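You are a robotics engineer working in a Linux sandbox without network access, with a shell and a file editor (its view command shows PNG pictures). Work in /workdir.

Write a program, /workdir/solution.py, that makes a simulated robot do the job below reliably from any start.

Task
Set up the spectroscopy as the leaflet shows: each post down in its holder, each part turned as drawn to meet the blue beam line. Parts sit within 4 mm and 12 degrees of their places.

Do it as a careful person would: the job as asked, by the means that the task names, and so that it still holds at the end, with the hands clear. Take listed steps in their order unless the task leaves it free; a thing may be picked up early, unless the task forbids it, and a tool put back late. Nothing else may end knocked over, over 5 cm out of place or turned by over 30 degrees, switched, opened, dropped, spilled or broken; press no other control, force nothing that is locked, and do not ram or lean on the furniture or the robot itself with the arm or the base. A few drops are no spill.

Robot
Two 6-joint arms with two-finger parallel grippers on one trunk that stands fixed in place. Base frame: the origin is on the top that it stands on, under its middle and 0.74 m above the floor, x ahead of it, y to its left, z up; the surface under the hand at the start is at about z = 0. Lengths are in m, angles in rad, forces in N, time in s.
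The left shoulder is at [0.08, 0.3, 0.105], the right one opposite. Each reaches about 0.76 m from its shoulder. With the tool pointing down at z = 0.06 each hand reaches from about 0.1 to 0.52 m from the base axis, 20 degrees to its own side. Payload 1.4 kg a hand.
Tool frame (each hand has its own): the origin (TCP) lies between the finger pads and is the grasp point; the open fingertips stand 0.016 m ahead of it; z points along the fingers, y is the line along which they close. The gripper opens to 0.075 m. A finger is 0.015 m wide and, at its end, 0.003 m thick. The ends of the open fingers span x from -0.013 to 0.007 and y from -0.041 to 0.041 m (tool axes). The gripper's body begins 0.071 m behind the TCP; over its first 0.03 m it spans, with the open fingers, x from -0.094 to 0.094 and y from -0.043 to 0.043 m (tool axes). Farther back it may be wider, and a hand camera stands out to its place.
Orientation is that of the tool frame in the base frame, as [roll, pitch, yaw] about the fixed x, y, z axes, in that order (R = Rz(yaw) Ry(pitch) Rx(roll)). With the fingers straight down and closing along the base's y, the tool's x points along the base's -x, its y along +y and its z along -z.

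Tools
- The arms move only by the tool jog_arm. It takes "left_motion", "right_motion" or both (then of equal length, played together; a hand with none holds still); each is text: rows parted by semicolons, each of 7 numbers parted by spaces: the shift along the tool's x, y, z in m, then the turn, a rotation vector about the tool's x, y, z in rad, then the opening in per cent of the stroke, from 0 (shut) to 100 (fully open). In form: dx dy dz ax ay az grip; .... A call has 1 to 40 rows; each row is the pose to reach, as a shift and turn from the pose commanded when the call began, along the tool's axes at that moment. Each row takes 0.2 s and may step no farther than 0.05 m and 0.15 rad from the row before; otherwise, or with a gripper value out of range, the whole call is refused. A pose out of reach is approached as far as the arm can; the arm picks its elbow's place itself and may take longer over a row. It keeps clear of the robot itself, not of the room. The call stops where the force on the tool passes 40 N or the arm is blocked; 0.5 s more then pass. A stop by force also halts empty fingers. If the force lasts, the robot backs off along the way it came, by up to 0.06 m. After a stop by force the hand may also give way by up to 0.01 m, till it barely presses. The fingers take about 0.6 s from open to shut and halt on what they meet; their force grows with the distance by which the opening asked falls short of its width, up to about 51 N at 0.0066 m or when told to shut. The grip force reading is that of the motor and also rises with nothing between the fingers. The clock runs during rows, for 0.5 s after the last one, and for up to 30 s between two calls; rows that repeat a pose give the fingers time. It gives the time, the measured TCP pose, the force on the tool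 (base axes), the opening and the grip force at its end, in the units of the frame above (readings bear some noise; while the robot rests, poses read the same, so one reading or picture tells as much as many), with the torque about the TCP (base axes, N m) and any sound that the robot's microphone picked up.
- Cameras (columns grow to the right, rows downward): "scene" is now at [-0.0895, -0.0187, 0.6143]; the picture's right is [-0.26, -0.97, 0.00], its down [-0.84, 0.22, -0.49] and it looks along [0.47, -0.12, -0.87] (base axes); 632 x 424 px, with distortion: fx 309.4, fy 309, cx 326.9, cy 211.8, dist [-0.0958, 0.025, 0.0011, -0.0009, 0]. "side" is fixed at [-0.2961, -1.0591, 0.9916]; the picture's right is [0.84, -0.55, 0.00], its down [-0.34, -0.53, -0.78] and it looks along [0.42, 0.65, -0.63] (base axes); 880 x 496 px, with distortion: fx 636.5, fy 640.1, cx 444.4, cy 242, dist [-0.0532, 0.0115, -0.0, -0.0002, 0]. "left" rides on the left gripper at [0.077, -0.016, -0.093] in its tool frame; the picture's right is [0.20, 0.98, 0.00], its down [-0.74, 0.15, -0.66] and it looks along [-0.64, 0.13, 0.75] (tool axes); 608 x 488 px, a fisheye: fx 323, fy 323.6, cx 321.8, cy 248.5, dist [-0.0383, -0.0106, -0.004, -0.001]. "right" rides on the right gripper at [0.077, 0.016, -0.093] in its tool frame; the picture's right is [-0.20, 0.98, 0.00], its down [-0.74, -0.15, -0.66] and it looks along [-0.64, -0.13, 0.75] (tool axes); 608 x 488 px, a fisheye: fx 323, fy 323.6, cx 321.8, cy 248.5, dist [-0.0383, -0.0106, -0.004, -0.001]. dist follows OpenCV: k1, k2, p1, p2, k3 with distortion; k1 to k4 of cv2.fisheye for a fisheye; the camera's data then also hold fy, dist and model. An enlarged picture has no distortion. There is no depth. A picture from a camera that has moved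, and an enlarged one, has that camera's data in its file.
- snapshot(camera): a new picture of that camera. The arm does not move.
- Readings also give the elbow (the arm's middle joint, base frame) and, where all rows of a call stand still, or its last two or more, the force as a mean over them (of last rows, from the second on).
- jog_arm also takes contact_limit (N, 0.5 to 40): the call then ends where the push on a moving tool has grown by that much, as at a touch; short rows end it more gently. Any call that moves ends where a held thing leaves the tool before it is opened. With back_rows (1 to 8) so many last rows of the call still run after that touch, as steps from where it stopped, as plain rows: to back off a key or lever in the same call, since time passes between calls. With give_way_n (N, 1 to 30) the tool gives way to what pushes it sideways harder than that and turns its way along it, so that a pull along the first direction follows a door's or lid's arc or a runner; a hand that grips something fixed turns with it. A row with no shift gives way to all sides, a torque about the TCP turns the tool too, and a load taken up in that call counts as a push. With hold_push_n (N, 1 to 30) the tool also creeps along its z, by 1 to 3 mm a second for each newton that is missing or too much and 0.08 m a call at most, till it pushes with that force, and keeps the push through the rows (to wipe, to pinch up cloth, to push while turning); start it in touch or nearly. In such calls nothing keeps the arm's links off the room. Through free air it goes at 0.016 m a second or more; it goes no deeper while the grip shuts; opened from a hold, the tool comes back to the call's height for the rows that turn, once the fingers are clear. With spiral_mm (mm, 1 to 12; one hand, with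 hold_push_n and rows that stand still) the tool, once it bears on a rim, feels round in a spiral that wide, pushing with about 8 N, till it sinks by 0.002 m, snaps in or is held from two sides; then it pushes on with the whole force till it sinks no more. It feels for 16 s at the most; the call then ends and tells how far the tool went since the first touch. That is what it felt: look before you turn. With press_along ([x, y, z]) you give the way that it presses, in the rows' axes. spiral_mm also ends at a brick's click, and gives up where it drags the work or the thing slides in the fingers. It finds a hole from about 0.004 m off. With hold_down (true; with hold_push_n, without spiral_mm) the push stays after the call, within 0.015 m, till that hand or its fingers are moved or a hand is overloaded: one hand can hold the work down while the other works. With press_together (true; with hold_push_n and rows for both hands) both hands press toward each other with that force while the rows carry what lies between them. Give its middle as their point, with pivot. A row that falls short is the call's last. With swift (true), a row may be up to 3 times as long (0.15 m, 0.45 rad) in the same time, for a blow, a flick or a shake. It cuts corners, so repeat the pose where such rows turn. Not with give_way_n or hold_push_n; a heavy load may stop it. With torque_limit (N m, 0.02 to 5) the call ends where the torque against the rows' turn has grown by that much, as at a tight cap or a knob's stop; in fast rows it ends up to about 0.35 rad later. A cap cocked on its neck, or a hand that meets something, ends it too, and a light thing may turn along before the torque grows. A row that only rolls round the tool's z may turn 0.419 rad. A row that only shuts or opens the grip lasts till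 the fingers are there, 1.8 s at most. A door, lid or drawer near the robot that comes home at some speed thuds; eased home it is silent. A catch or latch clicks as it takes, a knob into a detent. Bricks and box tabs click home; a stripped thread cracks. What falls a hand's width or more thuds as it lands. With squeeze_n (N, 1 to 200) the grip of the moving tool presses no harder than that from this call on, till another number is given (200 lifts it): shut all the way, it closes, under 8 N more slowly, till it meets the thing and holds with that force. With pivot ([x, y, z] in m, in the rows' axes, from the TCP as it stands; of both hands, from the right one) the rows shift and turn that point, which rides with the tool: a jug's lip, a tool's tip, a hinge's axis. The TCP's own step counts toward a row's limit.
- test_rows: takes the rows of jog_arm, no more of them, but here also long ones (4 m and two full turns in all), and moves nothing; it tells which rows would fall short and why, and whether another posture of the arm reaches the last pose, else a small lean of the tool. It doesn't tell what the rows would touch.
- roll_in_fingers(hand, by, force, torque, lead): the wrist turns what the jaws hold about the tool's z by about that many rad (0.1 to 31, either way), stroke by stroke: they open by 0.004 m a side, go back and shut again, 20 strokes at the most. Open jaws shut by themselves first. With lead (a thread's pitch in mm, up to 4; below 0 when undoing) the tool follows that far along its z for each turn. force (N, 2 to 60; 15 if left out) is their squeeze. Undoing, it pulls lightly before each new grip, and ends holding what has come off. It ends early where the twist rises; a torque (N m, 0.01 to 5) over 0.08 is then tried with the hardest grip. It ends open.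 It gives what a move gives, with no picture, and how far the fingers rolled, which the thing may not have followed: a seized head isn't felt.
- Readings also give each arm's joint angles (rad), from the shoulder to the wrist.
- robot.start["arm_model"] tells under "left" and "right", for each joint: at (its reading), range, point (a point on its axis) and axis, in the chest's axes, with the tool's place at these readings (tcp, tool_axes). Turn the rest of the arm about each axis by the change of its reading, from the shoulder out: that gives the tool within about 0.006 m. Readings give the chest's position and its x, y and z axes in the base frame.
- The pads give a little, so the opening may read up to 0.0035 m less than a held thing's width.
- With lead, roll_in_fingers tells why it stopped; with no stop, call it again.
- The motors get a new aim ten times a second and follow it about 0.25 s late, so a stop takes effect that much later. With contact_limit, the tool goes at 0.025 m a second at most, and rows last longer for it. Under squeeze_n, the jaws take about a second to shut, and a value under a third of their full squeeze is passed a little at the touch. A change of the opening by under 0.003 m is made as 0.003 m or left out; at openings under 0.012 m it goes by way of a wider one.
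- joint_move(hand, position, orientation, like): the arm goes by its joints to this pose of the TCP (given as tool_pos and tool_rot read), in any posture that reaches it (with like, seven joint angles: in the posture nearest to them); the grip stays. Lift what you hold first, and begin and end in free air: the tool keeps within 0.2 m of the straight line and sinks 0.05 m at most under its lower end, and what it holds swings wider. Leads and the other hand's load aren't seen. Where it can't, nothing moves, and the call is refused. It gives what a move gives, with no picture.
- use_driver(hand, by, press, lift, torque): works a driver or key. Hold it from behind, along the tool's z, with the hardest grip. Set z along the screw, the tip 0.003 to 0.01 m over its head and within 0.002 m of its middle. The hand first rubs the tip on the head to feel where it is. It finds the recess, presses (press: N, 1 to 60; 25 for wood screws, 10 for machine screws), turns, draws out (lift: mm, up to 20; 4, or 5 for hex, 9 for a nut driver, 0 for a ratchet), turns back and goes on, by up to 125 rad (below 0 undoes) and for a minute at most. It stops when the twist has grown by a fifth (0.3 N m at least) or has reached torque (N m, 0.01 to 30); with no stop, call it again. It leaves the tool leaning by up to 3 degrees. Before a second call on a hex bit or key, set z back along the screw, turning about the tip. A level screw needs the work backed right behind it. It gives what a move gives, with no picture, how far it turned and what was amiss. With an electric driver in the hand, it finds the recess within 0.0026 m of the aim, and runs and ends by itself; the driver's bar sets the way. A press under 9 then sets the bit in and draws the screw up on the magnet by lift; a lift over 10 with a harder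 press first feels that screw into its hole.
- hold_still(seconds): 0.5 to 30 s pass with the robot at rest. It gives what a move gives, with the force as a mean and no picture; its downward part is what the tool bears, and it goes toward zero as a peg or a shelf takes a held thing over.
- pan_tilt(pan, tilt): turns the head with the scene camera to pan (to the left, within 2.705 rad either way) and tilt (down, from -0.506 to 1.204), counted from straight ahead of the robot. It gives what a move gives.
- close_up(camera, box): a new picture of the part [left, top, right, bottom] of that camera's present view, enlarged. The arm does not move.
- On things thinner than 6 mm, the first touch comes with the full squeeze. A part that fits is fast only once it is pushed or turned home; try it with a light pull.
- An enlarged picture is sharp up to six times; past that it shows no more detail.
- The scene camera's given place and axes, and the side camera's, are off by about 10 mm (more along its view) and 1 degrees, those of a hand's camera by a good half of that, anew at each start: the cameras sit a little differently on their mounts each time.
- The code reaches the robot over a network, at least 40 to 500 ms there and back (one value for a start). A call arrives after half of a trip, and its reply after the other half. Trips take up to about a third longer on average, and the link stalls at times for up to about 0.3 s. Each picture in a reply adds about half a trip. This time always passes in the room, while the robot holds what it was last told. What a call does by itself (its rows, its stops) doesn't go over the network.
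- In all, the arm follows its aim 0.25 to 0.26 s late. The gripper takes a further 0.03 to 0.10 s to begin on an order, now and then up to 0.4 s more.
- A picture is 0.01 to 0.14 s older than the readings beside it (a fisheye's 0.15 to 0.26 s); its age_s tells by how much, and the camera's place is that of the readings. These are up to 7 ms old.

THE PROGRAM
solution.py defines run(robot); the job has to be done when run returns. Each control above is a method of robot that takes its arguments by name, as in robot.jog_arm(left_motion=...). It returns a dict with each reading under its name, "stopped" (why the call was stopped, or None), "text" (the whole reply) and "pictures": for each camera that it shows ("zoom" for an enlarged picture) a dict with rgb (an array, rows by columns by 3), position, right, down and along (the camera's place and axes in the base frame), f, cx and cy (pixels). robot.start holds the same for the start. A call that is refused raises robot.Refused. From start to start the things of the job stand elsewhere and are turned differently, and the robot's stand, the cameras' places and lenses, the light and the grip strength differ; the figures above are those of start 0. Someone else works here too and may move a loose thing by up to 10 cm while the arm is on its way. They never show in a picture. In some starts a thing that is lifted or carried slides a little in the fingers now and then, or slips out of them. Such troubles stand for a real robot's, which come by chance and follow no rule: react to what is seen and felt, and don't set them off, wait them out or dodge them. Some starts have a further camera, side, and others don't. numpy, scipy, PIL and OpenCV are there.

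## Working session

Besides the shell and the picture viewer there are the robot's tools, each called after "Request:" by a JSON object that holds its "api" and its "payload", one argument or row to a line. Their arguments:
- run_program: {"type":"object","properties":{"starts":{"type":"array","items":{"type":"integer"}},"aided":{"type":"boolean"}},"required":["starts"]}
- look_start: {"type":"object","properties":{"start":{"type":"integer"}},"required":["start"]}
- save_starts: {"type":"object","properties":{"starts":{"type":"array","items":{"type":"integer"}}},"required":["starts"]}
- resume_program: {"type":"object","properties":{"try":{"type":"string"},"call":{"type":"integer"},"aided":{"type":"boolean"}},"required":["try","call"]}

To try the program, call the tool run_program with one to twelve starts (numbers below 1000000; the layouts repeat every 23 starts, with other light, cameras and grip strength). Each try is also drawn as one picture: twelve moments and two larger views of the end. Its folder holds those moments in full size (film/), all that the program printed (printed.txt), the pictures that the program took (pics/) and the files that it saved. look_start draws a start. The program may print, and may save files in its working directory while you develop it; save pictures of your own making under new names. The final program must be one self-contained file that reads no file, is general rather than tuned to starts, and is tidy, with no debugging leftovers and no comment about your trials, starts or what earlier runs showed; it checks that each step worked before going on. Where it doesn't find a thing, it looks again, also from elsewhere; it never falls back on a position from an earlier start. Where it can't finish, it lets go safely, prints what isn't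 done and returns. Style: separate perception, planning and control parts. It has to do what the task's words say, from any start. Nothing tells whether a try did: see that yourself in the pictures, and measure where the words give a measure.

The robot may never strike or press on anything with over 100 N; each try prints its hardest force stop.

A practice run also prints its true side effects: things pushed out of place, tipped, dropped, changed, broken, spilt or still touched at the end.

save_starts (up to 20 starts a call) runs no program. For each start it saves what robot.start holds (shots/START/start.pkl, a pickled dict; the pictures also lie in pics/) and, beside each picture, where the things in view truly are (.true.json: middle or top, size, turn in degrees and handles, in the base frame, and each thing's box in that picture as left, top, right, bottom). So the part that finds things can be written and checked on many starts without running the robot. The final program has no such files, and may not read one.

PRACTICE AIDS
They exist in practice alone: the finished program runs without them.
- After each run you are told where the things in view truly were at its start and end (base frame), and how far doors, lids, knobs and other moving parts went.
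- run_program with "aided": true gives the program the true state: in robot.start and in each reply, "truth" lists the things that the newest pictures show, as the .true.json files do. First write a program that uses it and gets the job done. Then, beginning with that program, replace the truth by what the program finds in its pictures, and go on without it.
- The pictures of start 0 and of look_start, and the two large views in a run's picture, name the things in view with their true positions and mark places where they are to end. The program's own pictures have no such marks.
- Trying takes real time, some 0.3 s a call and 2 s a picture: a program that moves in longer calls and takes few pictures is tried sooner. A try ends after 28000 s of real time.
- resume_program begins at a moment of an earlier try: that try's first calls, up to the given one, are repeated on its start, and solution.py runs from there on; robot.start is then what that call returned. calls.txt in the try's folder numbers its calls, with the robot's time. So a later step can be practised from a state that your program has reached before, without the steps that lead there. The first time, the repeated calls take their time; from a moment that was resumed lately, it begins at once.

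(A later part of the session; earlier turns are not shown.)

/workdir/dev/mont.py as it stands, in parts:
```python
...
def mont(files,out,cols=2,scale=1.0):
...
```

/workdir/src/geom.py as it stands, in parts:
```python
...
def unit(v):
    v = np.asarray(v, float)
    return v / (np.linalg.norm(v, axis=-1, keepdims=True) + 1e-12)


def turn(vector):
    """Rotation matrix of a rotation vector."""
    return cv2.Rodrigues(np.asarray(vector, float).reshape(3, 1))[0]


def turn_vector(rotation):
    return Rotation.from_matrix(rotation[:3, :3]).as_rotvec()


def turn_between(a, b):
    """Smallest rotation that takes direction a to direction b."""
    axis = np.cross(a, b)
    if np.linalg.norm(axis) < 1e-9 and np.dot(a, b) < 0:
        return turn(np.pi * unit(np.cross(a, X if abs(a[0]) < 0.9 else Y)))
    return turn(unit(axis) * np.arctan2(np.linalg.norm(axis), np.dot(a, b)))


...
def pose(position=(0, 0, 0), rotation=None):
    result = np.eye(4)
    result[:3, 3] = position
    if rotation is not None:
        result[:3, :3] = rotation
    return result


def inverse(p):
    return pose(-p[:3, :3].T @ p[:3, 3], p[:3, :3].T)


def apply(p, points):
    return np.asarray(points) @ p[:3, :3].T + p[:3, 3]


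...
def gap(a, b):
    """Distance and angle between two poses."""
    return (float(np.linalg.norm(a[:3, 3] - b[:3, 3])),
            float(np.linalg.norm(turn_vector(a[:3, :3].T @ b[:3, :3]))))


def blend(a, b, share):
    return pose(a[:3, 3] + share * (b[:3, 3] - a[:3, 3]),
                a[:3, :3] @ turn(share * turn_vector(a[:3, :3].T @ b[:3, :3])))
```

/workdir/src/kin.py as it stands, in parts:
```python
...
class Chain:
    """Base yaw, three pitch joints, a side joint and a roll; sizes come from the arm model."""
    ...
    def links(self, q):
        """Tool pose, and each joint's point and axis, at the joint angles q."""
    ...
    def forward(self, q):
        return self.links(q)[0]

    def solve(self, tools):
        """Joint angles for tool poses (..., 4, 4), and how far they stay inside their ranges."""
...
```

```bash
cd /workdir; cat > src/view.py <<'E'
from geom import *
#--
# ======================================================================
# Perception, part 1: pictures and their cameras
# ======================================================================

class View:
    """One picture with its lens and the pose of its camera."""

    def __init__(self, picture):
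        self.rgb = np.ascontiguousarray(picture["rgb"])
        self.size = self.rgb.shape[1::-1]
        self.focal = np.array([picture["f"], picture.get("fy", picture["f"])], float)
        self.centre = np.array([picture["cx"], picture["cy"]], float)
        self.lens = picture.get("model") if picture.get("dist") is not None else None
        self.dist = np.asarray(picture["dist"], float) if self.lens else None
        left, _, right = np.linalg.svd(np.array([picture[k] for k in ("right", "down", "along")], float).T)
        self.stated = pose(picture["position"], left @ right)
        self.pose = self.stated

    def pixels(self, local):
        """Pixels of points given in the camera's frame."""
        x, y, z = local[..., 0], local[..., 1], local[..., 2]
        k = self.dist
        if self.lens == "fisheye":
            r = np.hypot(x, y) + 1e-12
            t = np.minimum(np.arctan2(r, z), 1.45)
            t2 = t * t
            scale = t * (1 + t2 * (k[0] + t2 * (k[1] + t2 * (k[2] + t2 * k[3])))) / r
            x, y = x * scale, y * scale
        else:
            z = np.maximum(z, 1e-3)
            x, y = x / z, y / z
            if self.lens:
                r2 = np.minimum(x * x + y * y, 4.0)
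                scale = 1 + r2 * (k[0] + r2 * (k[1] + r2 * k[4]))
                x, y = (x * scale + 2 * k[2] * x * y + k[3] * (r2 + 2 * x * x),
                        y * scale + k[2] * (r2 + 2 * y * y) + 2 * k[3] * x * y)
        return np.stack([x, y], -1) * self.focal + self.centre

    def project(self, points):
        return self.pixels(apply(inverse(self.pose), points))

    def rays(self, pixels):
        """Unit directions of pixels, in the world."""
        flat = np.asarray(pixels, float).reshape(-1, 1, 2)
        matrix = np.array([[self.focal[0], 0, self.centre[0]], [0, self.focal[1], self.centre[1]], [0, 0, 1]])
        if self.lens == "fisheye":
            xy = cv2.fisheye.undistortPoints(flat, matrix, self.dist)
        else:
            xy = cv2.undistortPointsIter(flat, matrix, self.dist, None, None, (cv2.TERM_CRITERIA_COUNT, 20, 0))
        local = unit(np.c_[xy.reshape(-1, 2), np.ones(len(flat))])
        return (local @ self.pose[:3, :3].T).reshape(np.shape(pixels)[:-1] + (3,))

    def on_level(self, pixels, height):
        """World points at a given height that the pixels show."""
        rays = self.rays(pixels)
        return self.pose[:3, 3] + rays * ((height - self.pose[2, 3]) / np.minimum(rays[..., 2:], -1e-3))

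    def inside(self, pixels, border=2):
        return np.all((pixels >= border) & (pixels <= np.array(self.size) - 1 - border), axis=-1)


def sample(image, pixels):
    """Bilinear values of an image at pixels (..., 2)."""
    flat = np.asarray(pixels, np.float32).reshape(-1, 2)
    grid = np.zeros((-(-len(flat) // 512) * 512, 2), np.float32)
    grid[:len(flat)] = flat
    values = cv2.remap(image, grid.reshape(-1, 512, 2), None, cv2.INTER_LINEAR, borderMode=cv2.BORDER_REPLICATE)
    return values.reshape((-1,) + image.shape[2:])[:len(flat)].reshape(np.shape(pixels)[:-1] + image.shape[2:])
E
cat > dev/rig.py <<'E'
"""dev helper for data collection"""
from kin import *
from view import *
def mount(side):
    s=1 if side=='left' else -1
    R=np.array([[0.203*s,0.979,0],[-0.7386,0.1535*s,-0.6565],[-0.6428,0.1332*s,0.7544]]).T
    u,_,v=np.linalg.svd(R); return pose([0.0774,-0.0162*s,-0.0936],u@v)
HAND=np.array([[x,y,z] for x in(-0.013,0.007) for y in(-.041,.041) for z in (0.016,)]+[[x,y,-0.071] for x in(-.094,.0,.11) for y in(-.05,.05)]+[[-.044,0,-.17],[-.044,0,-.26]])
class Rig:
    def __init__(s,robot,side):
        s.robot=robot; s.side=side; s.chain=Chain(robot.start['arm_model'][side],np.array(robot.start['chest position'])); s.take(robot.start); s.cmd=s.read.copy(); s.grip=100; s.mount=mount(side)
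    def take(s,r):
        s.r=r; s.read=pose(r[s.side+'_tool_pos'],Rotation.from_euler('xyz',r[s.side+'_tool_rot']).as_matrix()); s.q=np.array(r[s.side+'_joint angles'])[s.chain.used]; s.width=r[s.side+'_width']; return r
    def jump(s,T):
        s.take(s.robot.joint_move(hand=s.side,position=list(T[:3,3]),orientation=list(Rotation.from_matrix(T[:3,:3]).as_euler('xyz')))); s.cmd=T.copy()
    def rows(s,Ts,**k):
        for i in range(0,len(Ts),40):
            I=inverse(s.cmd); txt=';'.join(' '.join('%.5f'%v for v in np.r_[(I@T)[:3,3],turn_vector(I@T),s.grip]) for T in Ts[i:i+40])
            r=s.take(s.robot.jog_arm(**{s.side+'_motion':txt},**k)); s.cmd=Ts[i:i+40][-1].copy()
            if r['stopped'] or 'out of reach' in r['text']: print('!!',r['stopped'],[l for l in r['text'].split('\n') if 'reach' in l])
        return r
    def line(s,T,step=0.04,hold=0,**k):
        d,a=gap(s.cmd,T); n=int(max(d/step,a/0.13))+1
        return s.rows([blend(s.cmd,T,(i+1)/n) for i in range(n)]+[T]*hold,**k)
    def qpath(s,q):
        q0=s.chain.solve(s.cmd)[0]
        for n in range(1,200):
            Ts=[s.chain.forward(q0+(q-q0)*i/n) for i in range(n+1)]
            if all(gap(a,b)[0]<0.048 and gap(a,b)[1]<0.145 for a,b in zip(Ts,Ts[1:])): return Ts[1:]
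    def goq(s,q,hold=1):
        P=s.qpath(q); return s.rows(P+[P[-1]]*hold)
    def safe(s,T,zmin=0.135):
        P=apply(T,HAND); return P[:,2].min()>zmin and P[:,0].max()<0.57
    def look(s,target,rng,dist=(0.15,0.3),off=0.3,zmin=0.135,want=None):
        for _ in range(200):
            n=400; d=unit(rng.normal(size=(n,3))+[0,0,1.0]); d=d[d[:,2]>0.3]
            if want is not None: d=unit(want+0.25*d)
            for e in d:
                R=turn(rng.normal(size=3)*off*.6)@turn_between(Z,-e)@turn(Z*rng.uniform(-np.pi,np.pi))
                T=pose(target+e*rng.uniform(*dist),R)@inverse(s.mount)
                if not s.safe(T,zmin): continue
                q,m=s.chain.solve(T)
                if m>0.08 and abs(q[4]-1.57)<0.9 and q[1:4].sum()>2.0 and all(s.safe(t,min(zmin,apply(s.cmd,HAND)[:,2].min()-0.002)) for t in s.qpath(q)): return q
E
cat > solution.py <<'E'
import sys; sys.path[:0]=['/workdir/dev','/workdir/src']
from rig import *
import pickle
def run(robot):
    rng=np.random.default_rng(0); out=[]
    A={h:Rig(robot,h) for h in('left','right')}
    T0=robot.start['truth']; b=[o for o in T0 if 'board' in o['name']][0]
    park={}
    for h,a in A.items():
        a.jump(a.chain.forward(np.array([a.q[0],0.1,1.3,1.3,1.57,0]))); park[h]=np.array([-1.4,-0.3,1.6,1.4,1.57,0]); a.goq(park[h])
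    robot.pan_tilt(pan=0,tilt=1.05)
    p=robot.snapshot(camera='scene')['pictures']['scene']; out.append(('scene',p,None)); v=View(p)
    u=v.project(np.array(b['centre']))
    for dx,dy,w in ((0,0,130),(-35,-35,55),(35,-35,55),(-35,35,55),(35,35,55)):
        out.append(('scene',robot.close_up(camera='scene',box=[int(u[0]+dx-w),int(u[1]+dy-w*.67),int(u[0]+dx+w),int(u[1]+dy+w*.67)])['pictures']['zoom'],None))
    for h,a in A.items():
        for k in range(24):
            q=a.look(np.array(b['centre'])+rng.uniform(-.08,.08,3)*[1,1,0],rng,dist=(0.17,0.33),off=0.45)
            a.goq(q,hold=2)
            out.append((h,robot.snapshot(camera=h)['pictures'][h],dict(q=a.q,qc=q,read=a.read,cmd=a.cmd,force=a.r[h+'_force'])))
            if k%6==0:
                u=v.project(apply(a.read,[-0.01,0,-0.06])); w=110
                try: out.append(('hand_'+h,robot.close_up(camera='scene',box=[int(u[0]-w),int(max(0,u[1]-w*.8)),int(u[0]+w),int(u[1]+w*.8)])['pictures']['zoom'],dict(read=a.read,i=len(out)-1)))
                except robot.Refused as e: print(e)
        a.goq(np.array([a.q[0],0.0,1.2,1.3,1.57,0])); a.goq(park[h])
    pickle.dump((out,T0,robot.start['arm_model']),open('z.pkl','wb'))
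E
```

```text
(no output)
```

Request:
{"api": "run_program", "payload": {
  "starts": [22],
  "aided": true
}}

```text
start 22: the program ran to its end; ended at 200 s after 119 calls; force stops 0; side effects: none; picture: runs/007_start22/film.png
truly, at the start (base frame, m): spectroscopy breadboard middle [0.257, 0.019, 0.028], turned 1.0 degrees; cell cradle middle [0.304, 0.379, 0.036], turned 44.0 degrees; red mirror middle [0.167, 0.221, 0.022], turned 149.0 degrees; cube table middle [0.37, 0.19, 0.039], turned -90.0 degrees; red mirror middle [0.571, -0.39, 0.022], turned 111.0 degrees; green detector middle [0.147, -0.227, 0.053], turned -15.0 degrees; blue collimator middle [0.398, 0.389, 0.046], turned 174.0 degrees; gold waveplate middle [0.386, 0.334, 0.048], turned -26.0 degrees; black iris middle [0.101, -0.174, 0.051], turned -102.0 degrees; red mirror middle [0.41, -0.167, 0.022], turned -173.0 degrees; polarising cube middle [0.543, -0.311, 0.01], turned -104.0 degrees; vapour cell middle [0.234, -0.41, 0.013], turned 175.0 degrees; heater jacket middle [0.363, -0.436, 0.016], turned -22.0 degrees; optics stand middle [0.375, 0.235, 0.013], turned -90.0 degrees; cell rest middle [0.29, -0.325, 0.007], turned -90.0 degrees; optics stand middle [0.408, -0.317, 0.013], turned -90.0 degrees
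truly, at the end (base frame, m): spectroscopy breadboard middle [0.257, 0.019, 0.028], turned 1.0 degrees; cell cradle middle [0.304, 0.379, 0.036], turned 44.0 degrees; red mirror middle [0.167, 0.221, 0.022], turned 149.0 degrees; cube table middle [0.37, 0.19, 0.039], turned -90.0 degrees; red mirror middle [0.571, -0.39, 0.022], turned 111.0 degrees; green detector middle [0.147, -0.227, 0.053], turned -15.0 degrees; blue collimator middle [0.398, 0.389, 0.046], turned 174.0 degrees; gold waveplate middle [0.386, 0.334, 0.048], turned -26.0 degrees; black iris middle [0.101, -0.174, 0.051], turned -102.0 degrees; red mirror middle [0.41, -0.167, 0.022], turned -173.0 degrees; polarising cube middle [0.543, -0.311, 0.01], turned -104.0 degrees; vapour cell middle [0.234, -0.41, 0.013], turned 175.0 degrees; heater jacket middle [0.363, -0.436, 0.016], turned -22.0 degrees; cell rest middle [0.29, -0.325, 0.007], turned -90.0 degrees; optics stand middle [0.408, -0.317, 0.013], turned -90.0 degrees
!! None ["right hand out of reach, approached as far as the arm can: row 6 (row 6: the arm would meet the robot's body; short by 0.008 m and 0.07 rad)"]
```

```bash
cd /workdir; python3 - <<'E'
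import pickle,sys,cv2
sys.path[:0]=['dev','src']; from mont import mont; from rig import *
np.set_printoptions(precision=4,suppress=True,linewidth=150)
out,T0,_=pickle.load(open('runs/007_start22/z.pkl','rb'))
mont([p['rgb'][:,:,::-1] for n,p,o in out if n.startswith('hand')],'/tmp/a.png',4,0.75)
mont([p['rgb'][:,:,::-1] for n,p,o in out if n in('left','right')][::6],'/tmp/b.png',4,0.75)
D=np.array([o['q']-o['qc'] for n,p,o in out if n in('left','right')])
print(D[:10]); print(D.mean(0),D.std(0))
E
```

```text
[[-0.0065 -0.0145  0.0119  0.0078  0.0086 -0.0057]
 [-0.0046  0.0082 -0.0045 -0.0125 -0.0077 -0.0098]
 [ 0.0039  0.01   -0.0078  0.0112  0.0121  0.0112]
 [ 0.0018 -0.015   0.0138 -0.0034  0.0117 -0.0103]
 [ 0.0011  0.0073  0.0312 -0.014  -0.0098  0.0044]
 [-0.0017 -0.0143 -0.0052  0.007   0.0087  0.0123]
 [ 0.0101  0.0087 -0.0119  0.0095 -0.0087 -0.0062]
 [-0.0024 -0.0135  0.0135 -0.0058 -0.0072  0.0094]
 [-0.0083  0.0024 -0.0053  0.0156 -0.0146  0.005 ]
 [ 0.0057 -0.0185  0.0242 -0.0168  0.0121 -0.0084]]
[-0.017   0.0067 -0.007  -0.0021 -0.0079  0.0242] [0.0348 0.0258 0.0393 0.0264 0.0213 0.05  ]
```

View /tmp/a.png

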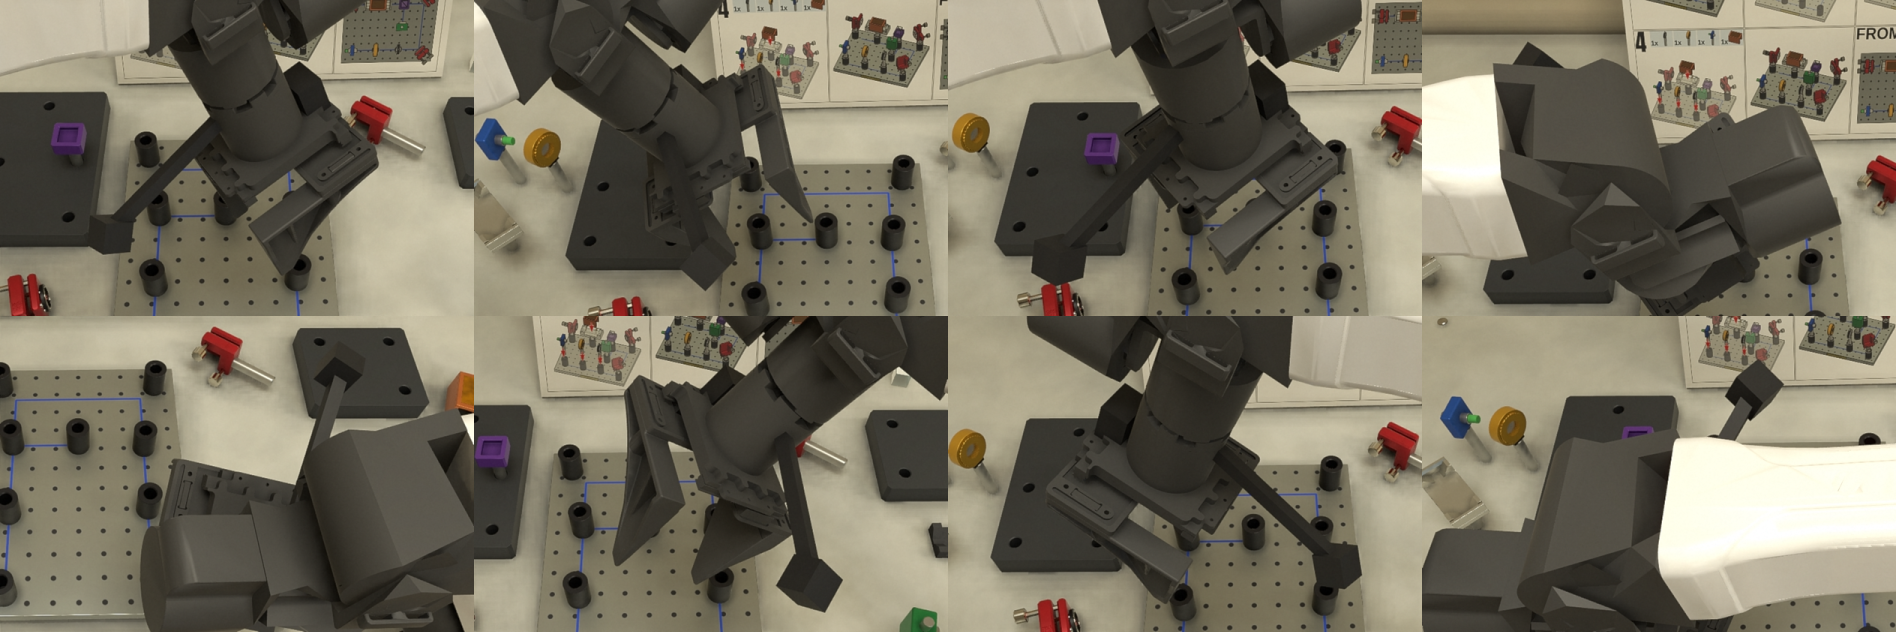

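View /tmp/b.png

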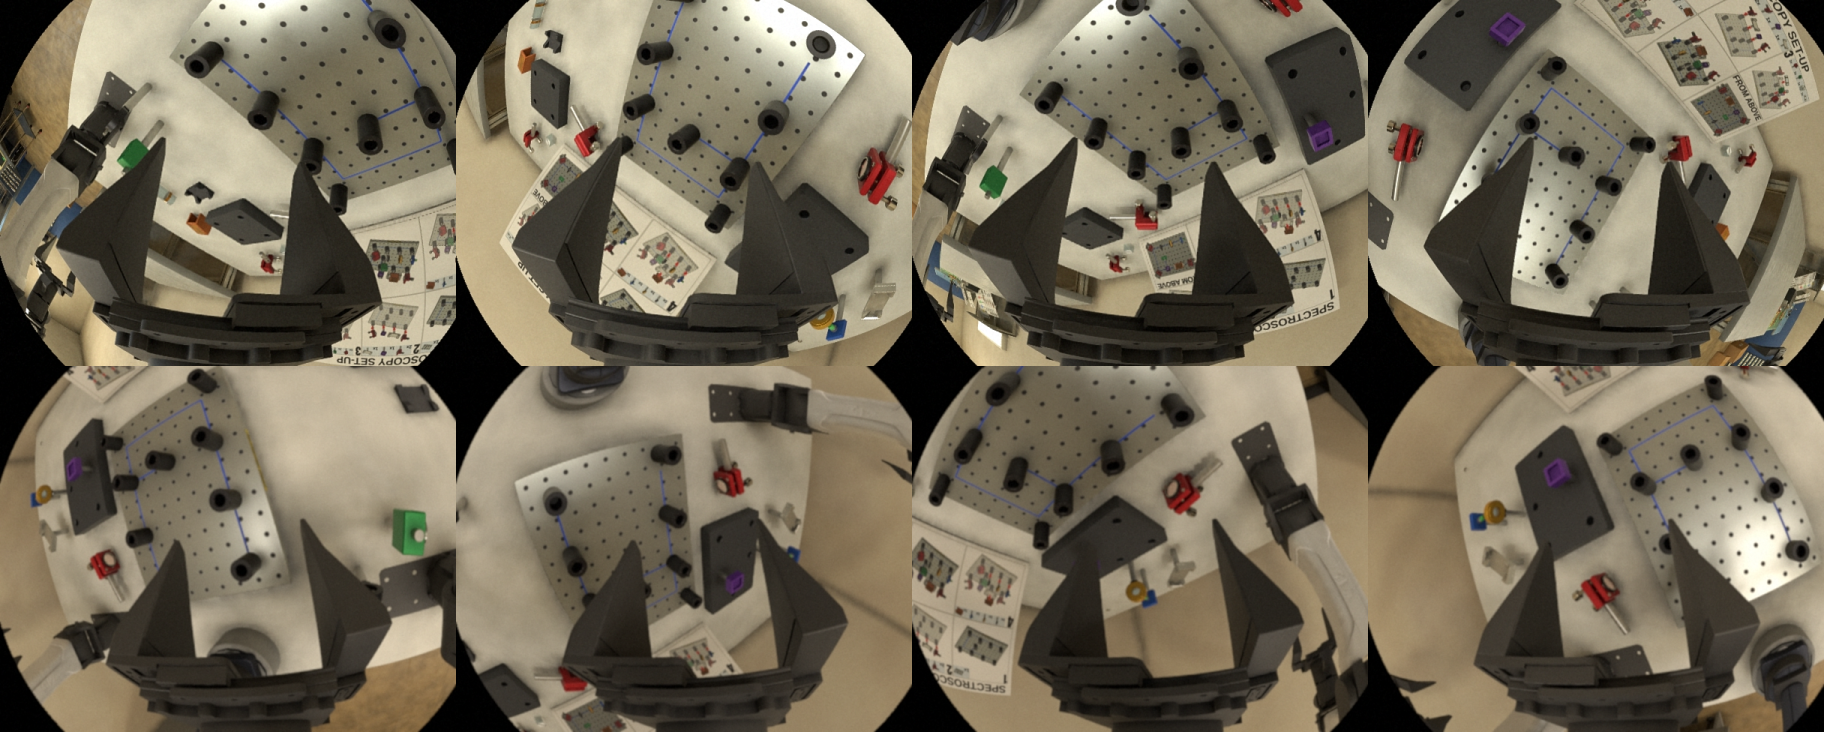

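```bash
cd /workdir; python3 - <<'E'
import pickle,sys,cv2
sys.path[:0]=['dev','src']; from mont import mont; from rig import *
out,T0,_=pickle.load(open('runs/007_start22/z.pkl','rb'))
b=T0[0]; B=pose([*b['centre'][:2],0],turn(Z*np.radians(b['yaw'])))
v=View(out[1][1]); s=3.0
gx,gy=np.meshgrid(np.arange(-190*s,190*s)/s,-np.arange(-140*s,140*s)/s)
im=sample(v.rgb,v.project(apply(B,np.stack([gx,gy,gx*0+16],-1)*MM)))[:,:,::-1].copy()
cv2.imwrite('/tmp/a.png',im)
mont([p['rgb'][:,:,::-1] for n,p,o in out[2:6]],'/tmp/b.png',2,1.3)
E
```

```text
(no output)
```

View /tmp/a.png

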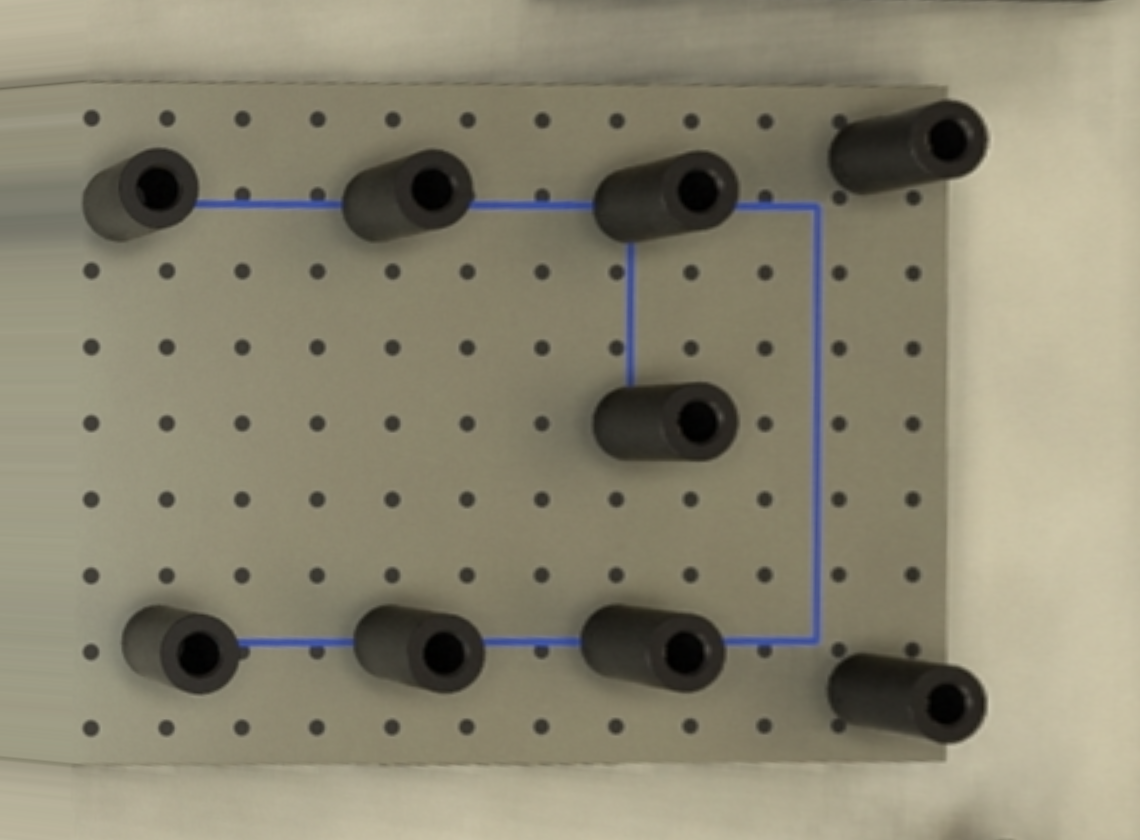

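View /tmp/b.png

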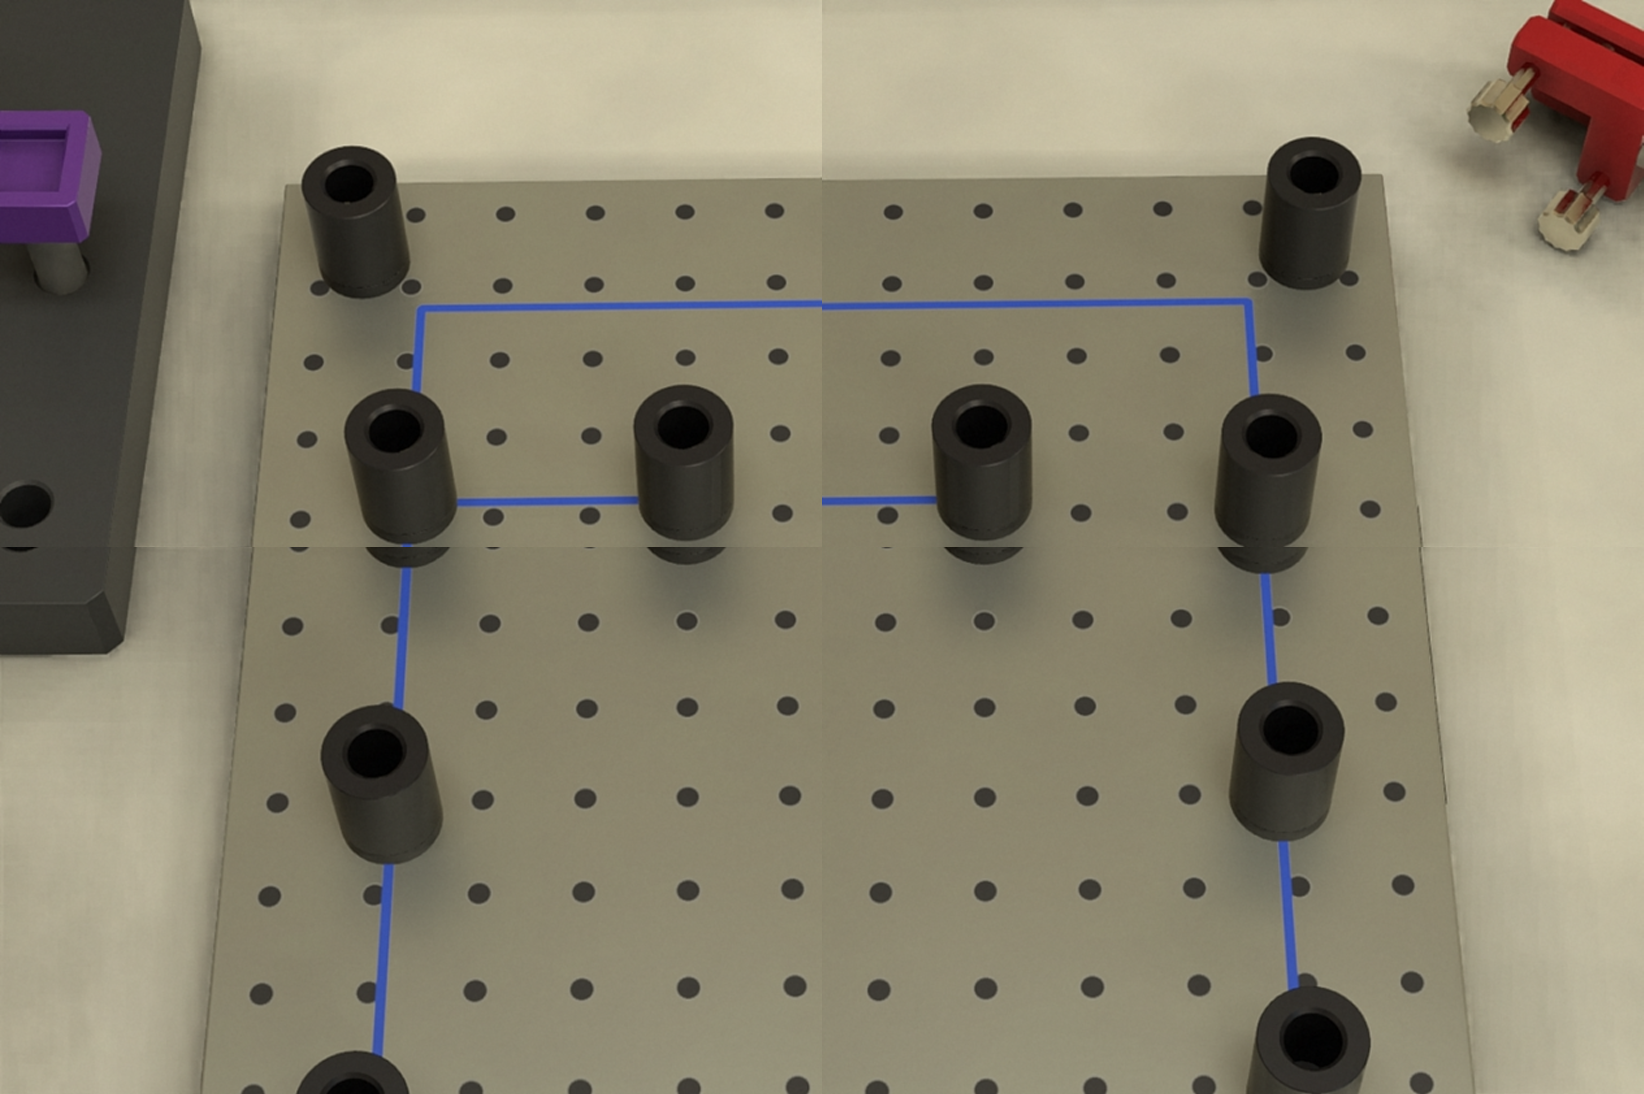

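```bash
cd /workdir; cat > dev/board0.py <<'E'
from rig import *
from scipy.optimize import least_squares
from scipy.spatial import cKDTree
TOP=0.016
DOTS=np.array([[x,y,TOP/MM] for x in np.arange(-137.5,140,25) for y in np.arange(-100,101,25)])*MM
HOLD=np.array([(-128,72),(-42,72),(42,72),(121,88),(42,0),(121,-88),(38,-72),(-38,-72),(-115,-72)])*MM
def find_dots(v,B):
    s=1.5; gx,gy=np.meshgrid(np.arange(-210*s,210*s)/s,np.arange(-170*s,170*s)/s)
    px=v.project(apply(B,np.stack([gx*MM,gy*MM,gx*0+TOP],-1)))
    g=np.log(v.rgb.astype(np.float32).mean(2)+8); im=sample(g,px)
    close=cv2.morphologyEx(cv2.GaussianBlur(im,(0,0),1),cv2.MORPH_CLOSE,cv2.getStructuringElement(cv2.MORPH_ELLIPSE,(17,17)))
    d=close-im; m=((d>0.22)&v.inside(px)).astype(np.uint8)
    n,lab,st,c=cv2.connectedComponentsWithStats(m); out=[]
    for i in range(1,n):
        x,y,w,h,a=st[i]
        if 25<a<130 and max(w,h)<16 and a>0.6*w*h and max(w,h)<1.6*min(w,h):
            sl=(slice(max(y-1,0),y+h+1),slice(max(x-1,0),x+w+1)); W=np.clip(1-np.exp(-d[sl]),0,None); W=np.clip(W-0.3*W.max(),0,None)
            out.append((px[sl]*W[...,None]).sum((0,1))/W.sum())
    return np.array(out)
def fit_board(v,B,wide=True):
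    D=find_dots(v,B); tree=cKDTree(D); C=inverse(v.pose)@B
    g=cv2.GaussianBlur(v.rgb.astype(np.float32).mean(2),(0,0),1.5)
    HP=np.array([[x,y,z] for x,y in HOLD for z in (0.025,0.04,0.054)])
    def refine(C):
        for tol in (9,6,4,2.5,1.5):
            P=apply(C,DOTS); u=v.pixels(P); d,i=tree.query(u); k=d<np.maximum(tol*MM*v.focal[0]/np.linalg.norm(P,axis=1),0.8)
            if k.sum()<8: return C,0,9
            f=lambda x:(v.pixels(apply(C@pose(x[:3],turn(x[3:])),DOTS[k]))-D[i[k]]).ravel()
            r=least_squares(f,np.zeros(6),loss='soft_l1',f_scale=0.5,x_scale=[.1,.1,.1,1,1,1],max_nfev=10); C=C@pose(r.x[:3],turn(r.x[3:]))
        return C,k.sum(),np.sqrt(np.mean(r.fun**2))
    if wide:
        a=np.radians(np.arange(-8,8.1,1.0)); W=np.stack(np.meshgrid(a,a,a[::2]),-1).reshape(-1,3); R=Rotation.from_rotvec(W).as_matrix()
        P=apply(C,DOTS); u=v.pixels(np.einsum('kij,nj->kni',R,P)); d=tree.query(u,distance_upper_bound=50)[0]
        sc=np.exp(-(d*np.linalg.norm(P,axis=1)/v.focal[0]/0.005)**2).sum(1)
        C=pose((0,0,0),R[sc.argmax()])@C
    C,n,rms=refine(C); best=None
    for dx in (-1,0,1):
        for dy in (-1,0,1):
            C2=C@pose([dx*.025,dy*.025,0]); u=v.pixels(apply(C2,DOTS)); n2=(tree.query(u)[0]<1.5).sum(); uh=v.pixels(apply(C2,HP))
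            sc=n2+1.0*((sample(g,uh)<70)&v.inside(uh)).sum()
            if best is None or sc>best[0]: best=(sc,C2)
    return refine(best[1])
E
cat > dev/cal0.py <<'E'
import sys,pickle; sys.path[:0]=['/workdir/dev','/workdir/src']
from board0 import *
np.set_printoptions(precision=3,suppress=True,linewidth=170)
out,T0,model=pickle.load(open(sys.argv[1]+'/z.pkl','rb'))
b=[o for o in T0 if 'board' in o['name']][0]; B=pose([*b['centre'][:2],0],turn(Z*np.radians(b['yaw'])))
res=[]
for n,p,o in out:
    if n not in('left','right','scene'): continue
    v=View(p)
    try: C,k,rms=fit_board(v,B)
    except Exception as e: print('fail',e); continue
    cam=B@inverse(C); E=inverse(v.pose)@cam
    print(n,k,'%.2f'%rms,(cam[:3,3]-v.pose[:3,3])*1000,np.degrees(turn_vector(E)))
    res.append((n,cam,k,rms,o))
pickle.dump((res,model),open(sys.argv[1]+'/cal.pkl','wb'))
E
python3 dev/cal0.py runs/007_start22
```

```text
scene 88 0.06 [ 10.876   2.598 -14.088] [ 1.364  0.123 -0.07 ]
scene 91 0.13 [  9.306   2.592 -15.369] [ 1.566  0.079 -0.067]
scene 24 0.13 [  9.662   2.532 -15.11 ] [ 1.547  0.059 -0.068]
scene 25 0.16 [  9.135   2.52  -16.094] [ 1.626  0.057 -0.071]
scene 28 0.22 [-40.302 -73.438 -16.08 ] [ 1.691  0.045 -0.071]
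scene 29 0.51 [  8.622   2.212 -15.814] [ 1.665  0.032 -0.061]
left 71 0.09 [11.     3.112 -8.903] [-0.13   1.003  2.15 ]
left 78 0.14 [ 8.377  7.321 -9.796] [-1.711  0.334  2.512]
left 72 0.10 [ 6.221 -6.091  0.03 ] [ 1.344 -0.975  1.483]
left 66 0.10 [ -4.799   5.405 -11.089] [-2.683 -0.863  0.649]
left 75 0.07 [ -5.324   4.65  -12.615] [-2.157 -0.282  1.227]
left 68 0.10 [  5.864   5.068 -12.742] [-1.35   0.952  1.566]
left 79 0.14 [  0.507   6.034 -14.034] [-1.871  0.219  1.869]
left 75 0.11 [ 8.988 -6.719 -1.221] [ 1.398 -0.439  1.338]
left 64 0.10 [-1.718 -9.712 -2.696] [ 1.001 -2.577  0.746]
left 68 0.12 [  1.296 -10.137  -1.262] [ 1.096 -1.91   0.541]
left 78 0.06 [ -2.167 -11.8    -7.532] [ 1.029 -2.725  0.605]
left 64 0.08 [ 4.745 -6.894  2.045] [ 0.995 -0.875  2.157]
left 79 0.08 [ 8.853  3.484 -6.452] [-0.33   0.623  2.478]
left 70 0.11 [ -0.212 -10.503  -4.598] [ 1.017 -2.424  0.131]
left 68 0.11 [  1.342 -12.02   -4.448] [ 1.011 -1.858  0.334]
left 73 0.17 [ 7.198 -9.839 -2.075] [ 1.627 -0.947  1.173]
left 66 0.10 [ 8.087  0.027 -0.857] [ 0.87  -0.386  2.383]
left 68 0.10 [  6.61    8.104 -10.338] [-2.038 -0.017  2.512]
left 67 0.12 [  0.955 -11.279  -1.1  ] [ 1.239 -1.65   1.472]
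left 81 0.10 [ -6.399   4.372 -14.012] [-2.563 -1.226  0.853]
left 66 0.14 [ 8.087  4.273 -5.693] [-0.141  0.632  2.067]
left 54 0.18 [-0.276 -5.297 -1.115] [ 0.735 -1.984 -0.058]
left 56 0.07 [-0.417 -6.933 -0.293] [ 1.024 -2.298  1.159]
left 73 0.10 [  3.233   5.494 -16.359] [-2.337  0.254  2.129]
right 76 0.08 [  7.032 -19.65   -4.65 ] [-0.07   0.526  2.502]
right 60 0.09 [  4.679 -14.074 -13.659] [-2.012 -0.027  0.424]
right 82 0.08 [-12.592  -1.053  -1.666] [ 1.477 -2.989  0.201]
right 85 0.08 [6.131 1.47  4.046] [-0.169 -3.877  0.574]
right 77 0.09 [-10.974 -10.686   1.786] [ 1.97  -2.554  2.377]
right 45 0.08 [-11.708 -13.821 -14.906] [ 1.818 -0.519  1.508]
right 61 0.07 [-7.121 -7.43   5.409] [ 1.803 -3.527  1.407]
right 21 0.09 [-12.262  -8.621  -3.446] [ 1.835 -2.811  0.42 ]
right 67 0.09 [16.448 -1.272  6.509] [ 0.601 -3.895  1.994]
right 65 0.08 [14.254  2.027  5.125] [ 0.688 -3.797  1.078]
right 75 0.12 [ 3.345  5.564 -2.047] [-0.208 -3.959  0.477]
right 58 0.08 [3.471 1.546 6.132] [ 0.585 -4.152  1.233]
right 71 0.09 [-10.964 -14.798  -3.367] [ 2.508 -2.168  2.156]
right 75 0.08 [ -6.596 -19.434  -9.319] [ 1.947 -0.312  1.939]
right 72 0.09 [  1.729 -21.903  -6.552] [1.388 0.118 2.386]
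right 54 0.07 [  1.98  -16.398  -2.485] [-0.994 -0.63   2.64 ]
right 74 0.10 [ 6.155 -0.169  2.834] [-0.235 -4.29   0.865]
right 60 0.09 [ -0.387 -21.891 -12.243] [0.971 0.541 1.78 ]
right 81 0.08 [  0.294 -16.267  -9.821] [-0.032  0.564  1.692]
right 74 0.08 [-9.012 -2.77  -0.106] [ 1.214 -3.277  0.107]
right 72 0.08 [-10.304 -15.587 -13.412] [ 1.632 -0.518  1.509]
right 75 0.12 [ -1.812 -18.507  -5.536] [ 0.149 -0.008  2.661]
right 62 0.11 [-11.943 -11.752  -7.548] [ 0.931 -0.401  2.1  ]
right 84 0.09 [0.58  5.955 0.655] [-0.046 -3.403  0.204]
```

```bash
cd /workdir; cat > dev/cal1.py <<'E'
import sys,pickle; sys.path[:0]=['/workdir/dev','/workdir/src']
from board0 import *
np.set_printoptions(precision=2,suppress=True,linewidth=170)
res,model=pickle.load(open(sys.argv[1]+'/cal.pkl','rb'))
def torque(ch,q):
    T,P,A=ch.links(q); tau=np.zeros(6)
    ms=[(1,1.4,(P[1]+P[2])/2),(2,1.0,(P[2]+P[3])/2),(3,0.45,apply(T,[-.044,0,-.19])),(5,0.4,apply(T,[-.044,0,-.15])),(5,0.6,apply(T,[-.04,0,-.09]))]
    for j in range(6):
        for k,m,c in ms:
            if k>=j: tau[j]+=np.dot(A[j],np.cross(c-P[j],[0,0,-9.81*m]))
    return tau
for h in ('left','right'):
    ch=Chain(model[h],np.array([0,0,0.1049])); D=[r for r in res if r[0]==h and r[2]>30]
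    Q=np.array([ch.solve(r[4]['read'])[0] for r in D]); tau=np.array([torque(ch,q) for q in Q])
    prev=np.r_[Q[:1],Q[:-1]]; dirs=np.sign(Q-prev)
    def fit(feats,name,show=False):
        def f(x):
            M=mount(h)@pose(x[:3],turn(x[3:6])); W=pose(x[6:9],turn(x[9:12])); dq=sum(F*x[12+6*i:18+6*i] for i,F in enumerate(feats)); out=[]
            for r,q in zip(D,Q+dq):
                c=W@ch.forward(q)@M; out.append(np.r_[(r[1][:3,3]-c[:3,3])*1000,np.degrees(turn_vector(inverse(c)@r[1]))*3])
            return np.r_[np.ravel(out),x[:3]*150,x[3:6]*80,x[6:9]*500,x[9:12]*200,x[12:]*10]
        r=least_squares(f,np.zeros(12+6*len(feats))); e=r.fun[:6*len(D)].reshape(-1,6)
        print(h,name,'rms mm %.2f deg %.2f'%(np.sqrt((e[:,:3]**2).sum(1).mean()),np.sqrt((e[:,3:]**2).sum(1).mean())/3))
        if show:
            print(' mount',r.x[:3]*1000,np.degrees(r.x[3:6]),'world',r.x[6:9]*1000,np.degrees(r.x[9:12])); print(np.degrees(r.x[12:].reshape(-1,6)))
        return r.x
    one=np.ones_like(Q)
    fit([one],'offset',1); fit([one,tau],'+tau',1); fit([one,dirs],'+dirs');fit([one,tau,dirs],'+tau+dirs',1); x=fit([one,tau,np.tanh(tau/0.05)],'+tau+sgn',1); fit([one,tau,np.tanh(tau/0.05),dirs],'+tau+sgn+dirs',1);  fit([one,tau,np.tanh(tau/0.05),np.sin(Q),np.cos(Q)],'+sin')
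    M=mount(h)@pose(x[:3],turn(x[3:6])); W=pose(x[6:9],turn(x[9:12]))
    dq=np.degrees(np.array([ch.solve(inverse(W)@r[1]@inverse(M))[0] for r in D])-Q)
    if h=='left':
        for a,b,c in zip(dq,tau,dirs): print(a,b[1:],c.astype(int))
E
python3 dev/cal1.py runs/007_start22
```

```text
left offset rms mm 1.04 deg 0.23
 mount [5.72 2.9  1.55] [-0.7  -0.01 -0.17] world [ 1.17 -2.99 -5.11] [ 0.25 -0.55 -0.18]
[[-0.36 -0.02  1.23  0.02  1.16 -1.6 ]]
left +tau rms mm 0.93 deg 0.20
 mount [5.77 2.46 2.08] [-0.66  0.   -0.16] world [ 1.36 -3.39 -4.13] [ 0.14 -0.68 -0.21]
[[-0.41 -0.2   0.66 -0.06  1.15 -1.6 ]
 [-0.    0.05  0.12  0.3   0.62  2.87]]
left +dirs rms mm 0.82 deg 0.17
left +tau+dirs rms mm 0.72 deg 0.12
 mount [5.76 2.5  2.  ] [-0.65  0.   -0.16] world [ 1.25 -3.12 -4.16] [-0.01 -0.72 -0.2 ]
[[-0.39  0.15  0.15  0.11  1.2  -1.57]
 [-0.    0.04  0.16  0.21  0.83  1.42]
 [-0.16 -0.02  0.   -0.01 -0.06 -0.02]]
left +tau+sgn rms mm 0.91 deg 0.20
 mount [5.76 2.37 2.26] [-0.69  0.   -0.16] world [ 1.29 -3.24 -3.84] [ 0.16 -0.68 -0.2 ]
[[-0.4  -0.07  0.31 -0.36  1.14 -1.61]
 [-0.    0.05  0.13  0.18  0.67 -0.01]
 [-0.   -0.1   0.31  0.33 -0.03  0.4 ]]
left +tau+sgn+dirs rms mm 0.71 deg 0.11
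 mount [5.76 2.43 2.15] [-0.67 -0.   -0.16] world [ 1.18 -2.99 -3.95] [-0.   -0.72 -0.19]
[[-0.38  0.14  0.04 -0.18  1.2  -1.58]
 [ 0.    0.04  0.17  0.1   0.47  0.  ]
 [ 0.    0.03  0.04  0.35  0.06  0.2 ]
 [-0.16 -0.02  0.01  0.01 -0.07 -0.01]]
left +sin rms mm 0.86 deg 0.19
[-0.59  0.18  1.19  0.14  1.29 -1.71] [ 6.28  5.21  0.43  0.14 -0.01] [0 0 0 0 0 0]
[-0.51  0.13  1.39 -0.1   1.01 -1.6 ] [ 5.35  5.09  0.32 -0.16  0.  ] [ 1 -1  1  1  1  1]
[-0.28 -0.17  1.43  0.09  1.04 -1.57] [ 3.2   5.25  0.54 -0.12  0.01] [-1 -1  1 -1 -1 -1]
[-0.36  0.18  1.09 -0.16  1.32 -1.7 ] [5.91 4.82 0.01 0.16 0.  ] [-1  1 -1  1 -1  1]
[-0.39 -0.    1.41 -0.08  1.05 -1.73] [ 4.86  4.94  0.34  0.14 -0.01] [-1 -1 -1 -1  1 -1]
[-0.69  0.3   1.01  0.18  1.31 -1.68] [ 6.16  4.95  0.17  0.29 -0.01] [ 1  1  1 -1 -1 -1]
[-0.32  0.11  1.17  0.08  1.11 -1.62] [ 3.12  5.36  0.57  0.15 -0.01] [-1 -1  1 -1  1  1]
[-0.56  0.07  1.31 -0.05  0.98 -1.49] [ 7.14  4.87  0.14 -0.16  0.01] [ 1  1 -1  1  1 -1]
[-0.56  0.1   1.31  0.1   1.   -1.55] [ 2.57  5.73  0.9  -0.23  0.01] [ 1 -1  1 -1  1 -1]
[-0.17 -0.12  1.42  0.05  1.22 -1.52] [ 4.86  5.15  0.5  -0.08  0.01] [-1  1 -1  1 -1  1]
[-0.47  0.39  1.17 -0.05  1.13 -1.47] [ 3.78  5.15  0.36 -0.35  0.  ] [ 1 -1  1 -1  1 -1]
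[-0.14  0.04  1.38  0.    1.06 -1.4 ] [ 6.07  5.18  0.38 -0.34  0.02] [-1  1 -1  1 -1  1]
[-0.2  -0.02  1.38 -0.02  1.29 -1.57] [ 5.07  4.89  0.25 -0.01 -0.  ] [-1 -1 -1  1 -1  1]
[-0.53  0.19  1.19  0.08  1.11 -1.47] [ 5.49  5.27  0.45 -0.21  0.  ] [ 1  1  1 -1  1 -1]
[-0.28  0.11  1.21 -0.26  1.14 -1.61] [ 3.7   4.82  0.02 -0.12 -0.  ] [-1 -1  1  1 -1  1]
[-0.55  0.29  1.16  0.07  1.01 -1.5 ] [ 7.62  4.85  0.08 -0.2   0.01] [ 1  1 -1 -1  1  1]
[-0.13 -0.34  1.69 -0.01  1.15 -1.51] [ 3.82  5.42  0.74 -0.12  0.01] [-1 -1  1 -1 -1  1]
[-0.42 -0.01  1.45 -0.05  1.04 -1.47] [ 4.53  5.12  0.4  -0.21 -0.  ] [ 1  1 -1  1  1  1]
[-0.21 -0.12  1.53 -0.19  0.98 -1.58] [ 3.89  5.2   0.42 -0.32  0.01] [-1 -1  1 -1  1 -1]
[-0.57 -0.39  1.48 -0.01  1.03 -1.92] [ 1.62  4.87  0.43  0.04 -0.01] [-1 -1 -1  1 -1  1]
[-0.3   0.25  0.98  0.13  1.21 -1.53] [ 7.53  4.84  0.1   0.07 -0.  ] [-1  1 -1 -1 -1 -1]
[-0.46  0.02  1.42  0.12  1.05 -1.48] [4.55 5.96 1.14 0.06 0.02] [-1 -1  1 -1 -1 -1]
[-0.69 -0.15  1.41  0.09  0.82 -1.66] [ 0.17  6.01  1.19 -0.15  0.02] [ 1 -1  1 -1  1  1]
[-0.22 -0.05  1.42  0.    1.41 -1.61] [ 4.43  5.26  0.62  0.1  -0.01] [-1  1 -1  1 -1  1]
right offset rms mm 1.41 deg 0.28
 mount [  1.83  -2.15 -13.09] [-0.24 -0.29 -0.27] world [ 6.49 -7.37 -6.71] [-0.28 -1.1   0.52]
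[[-0.5   0.68  1.27  0.45 -2.02  3.11]]
right +tau rms mm 1.29 deg 0.24
 mount [  1.94  -2.36 -12.83] [-0.13 -0.29 -0.28] world [ 6.69 -6.16 -5.65] [-0.02 -1.21  0.56]
[[-0.56  0.44  0.98  0.33 -1.93  3.09]
 [ 0.    0.05  0.07  0.52  0.91  2.32]]
right +dirs rms mm 1.02 deg 0.21
right +tau+dirs rms mm 0.92 deg 0.18
 mount [  2.14  -2.72 -12.6 ] [-0.18 -0.27 -0.26] world [ 6.26 -6.83 -5.28] [ 0.04 -1.16  0.5 ]
[[-0.53  0.76  0.84  0.34 -1.93  3.06]
 [ 0.    0.04  0.04  0.63  0.43  1.67]
 [-0.19  0.01  0.03  0.05 -0.14 -0.02]]
right +tau+sgn rms mm 1.30 deg 0.23
 mount [  1.94  -2.39 -12.79] [-0.13 -0.29 -0.28] world [ 6.72 -6.17 -5.51] [-0.02 -1.22  0.57]
[[-0.55  0.23  0.54  0.05 -1.94  3.09]
 [-0.    0.05  0.05  0.52  0.6  -0.02]
 [-0.    0.23  0.54  0.29  0.08  0.28]]
right +tau+sgn+dirs rms mm 0.92 deg 0.18
 mount [  2.13  -2.73 -12.57] [-0.17 -0.27 -0.26] world [ 6.28 -6.86 -5.16] [ 0.03 -1.16  0.51]
[[-0.53  0.38  0.49 -0.03 -1.93  3.07]
 [ 0.    0.04  0.02  0.62  0.   -0.03]
 [ 0.    0.38  0.49  0.38  0.11  0.23]
 [-0.19  0.01  0.03  0.05 -0.15 -0.  ]]
right +sin rms mm 1.26 deg 0.23
```

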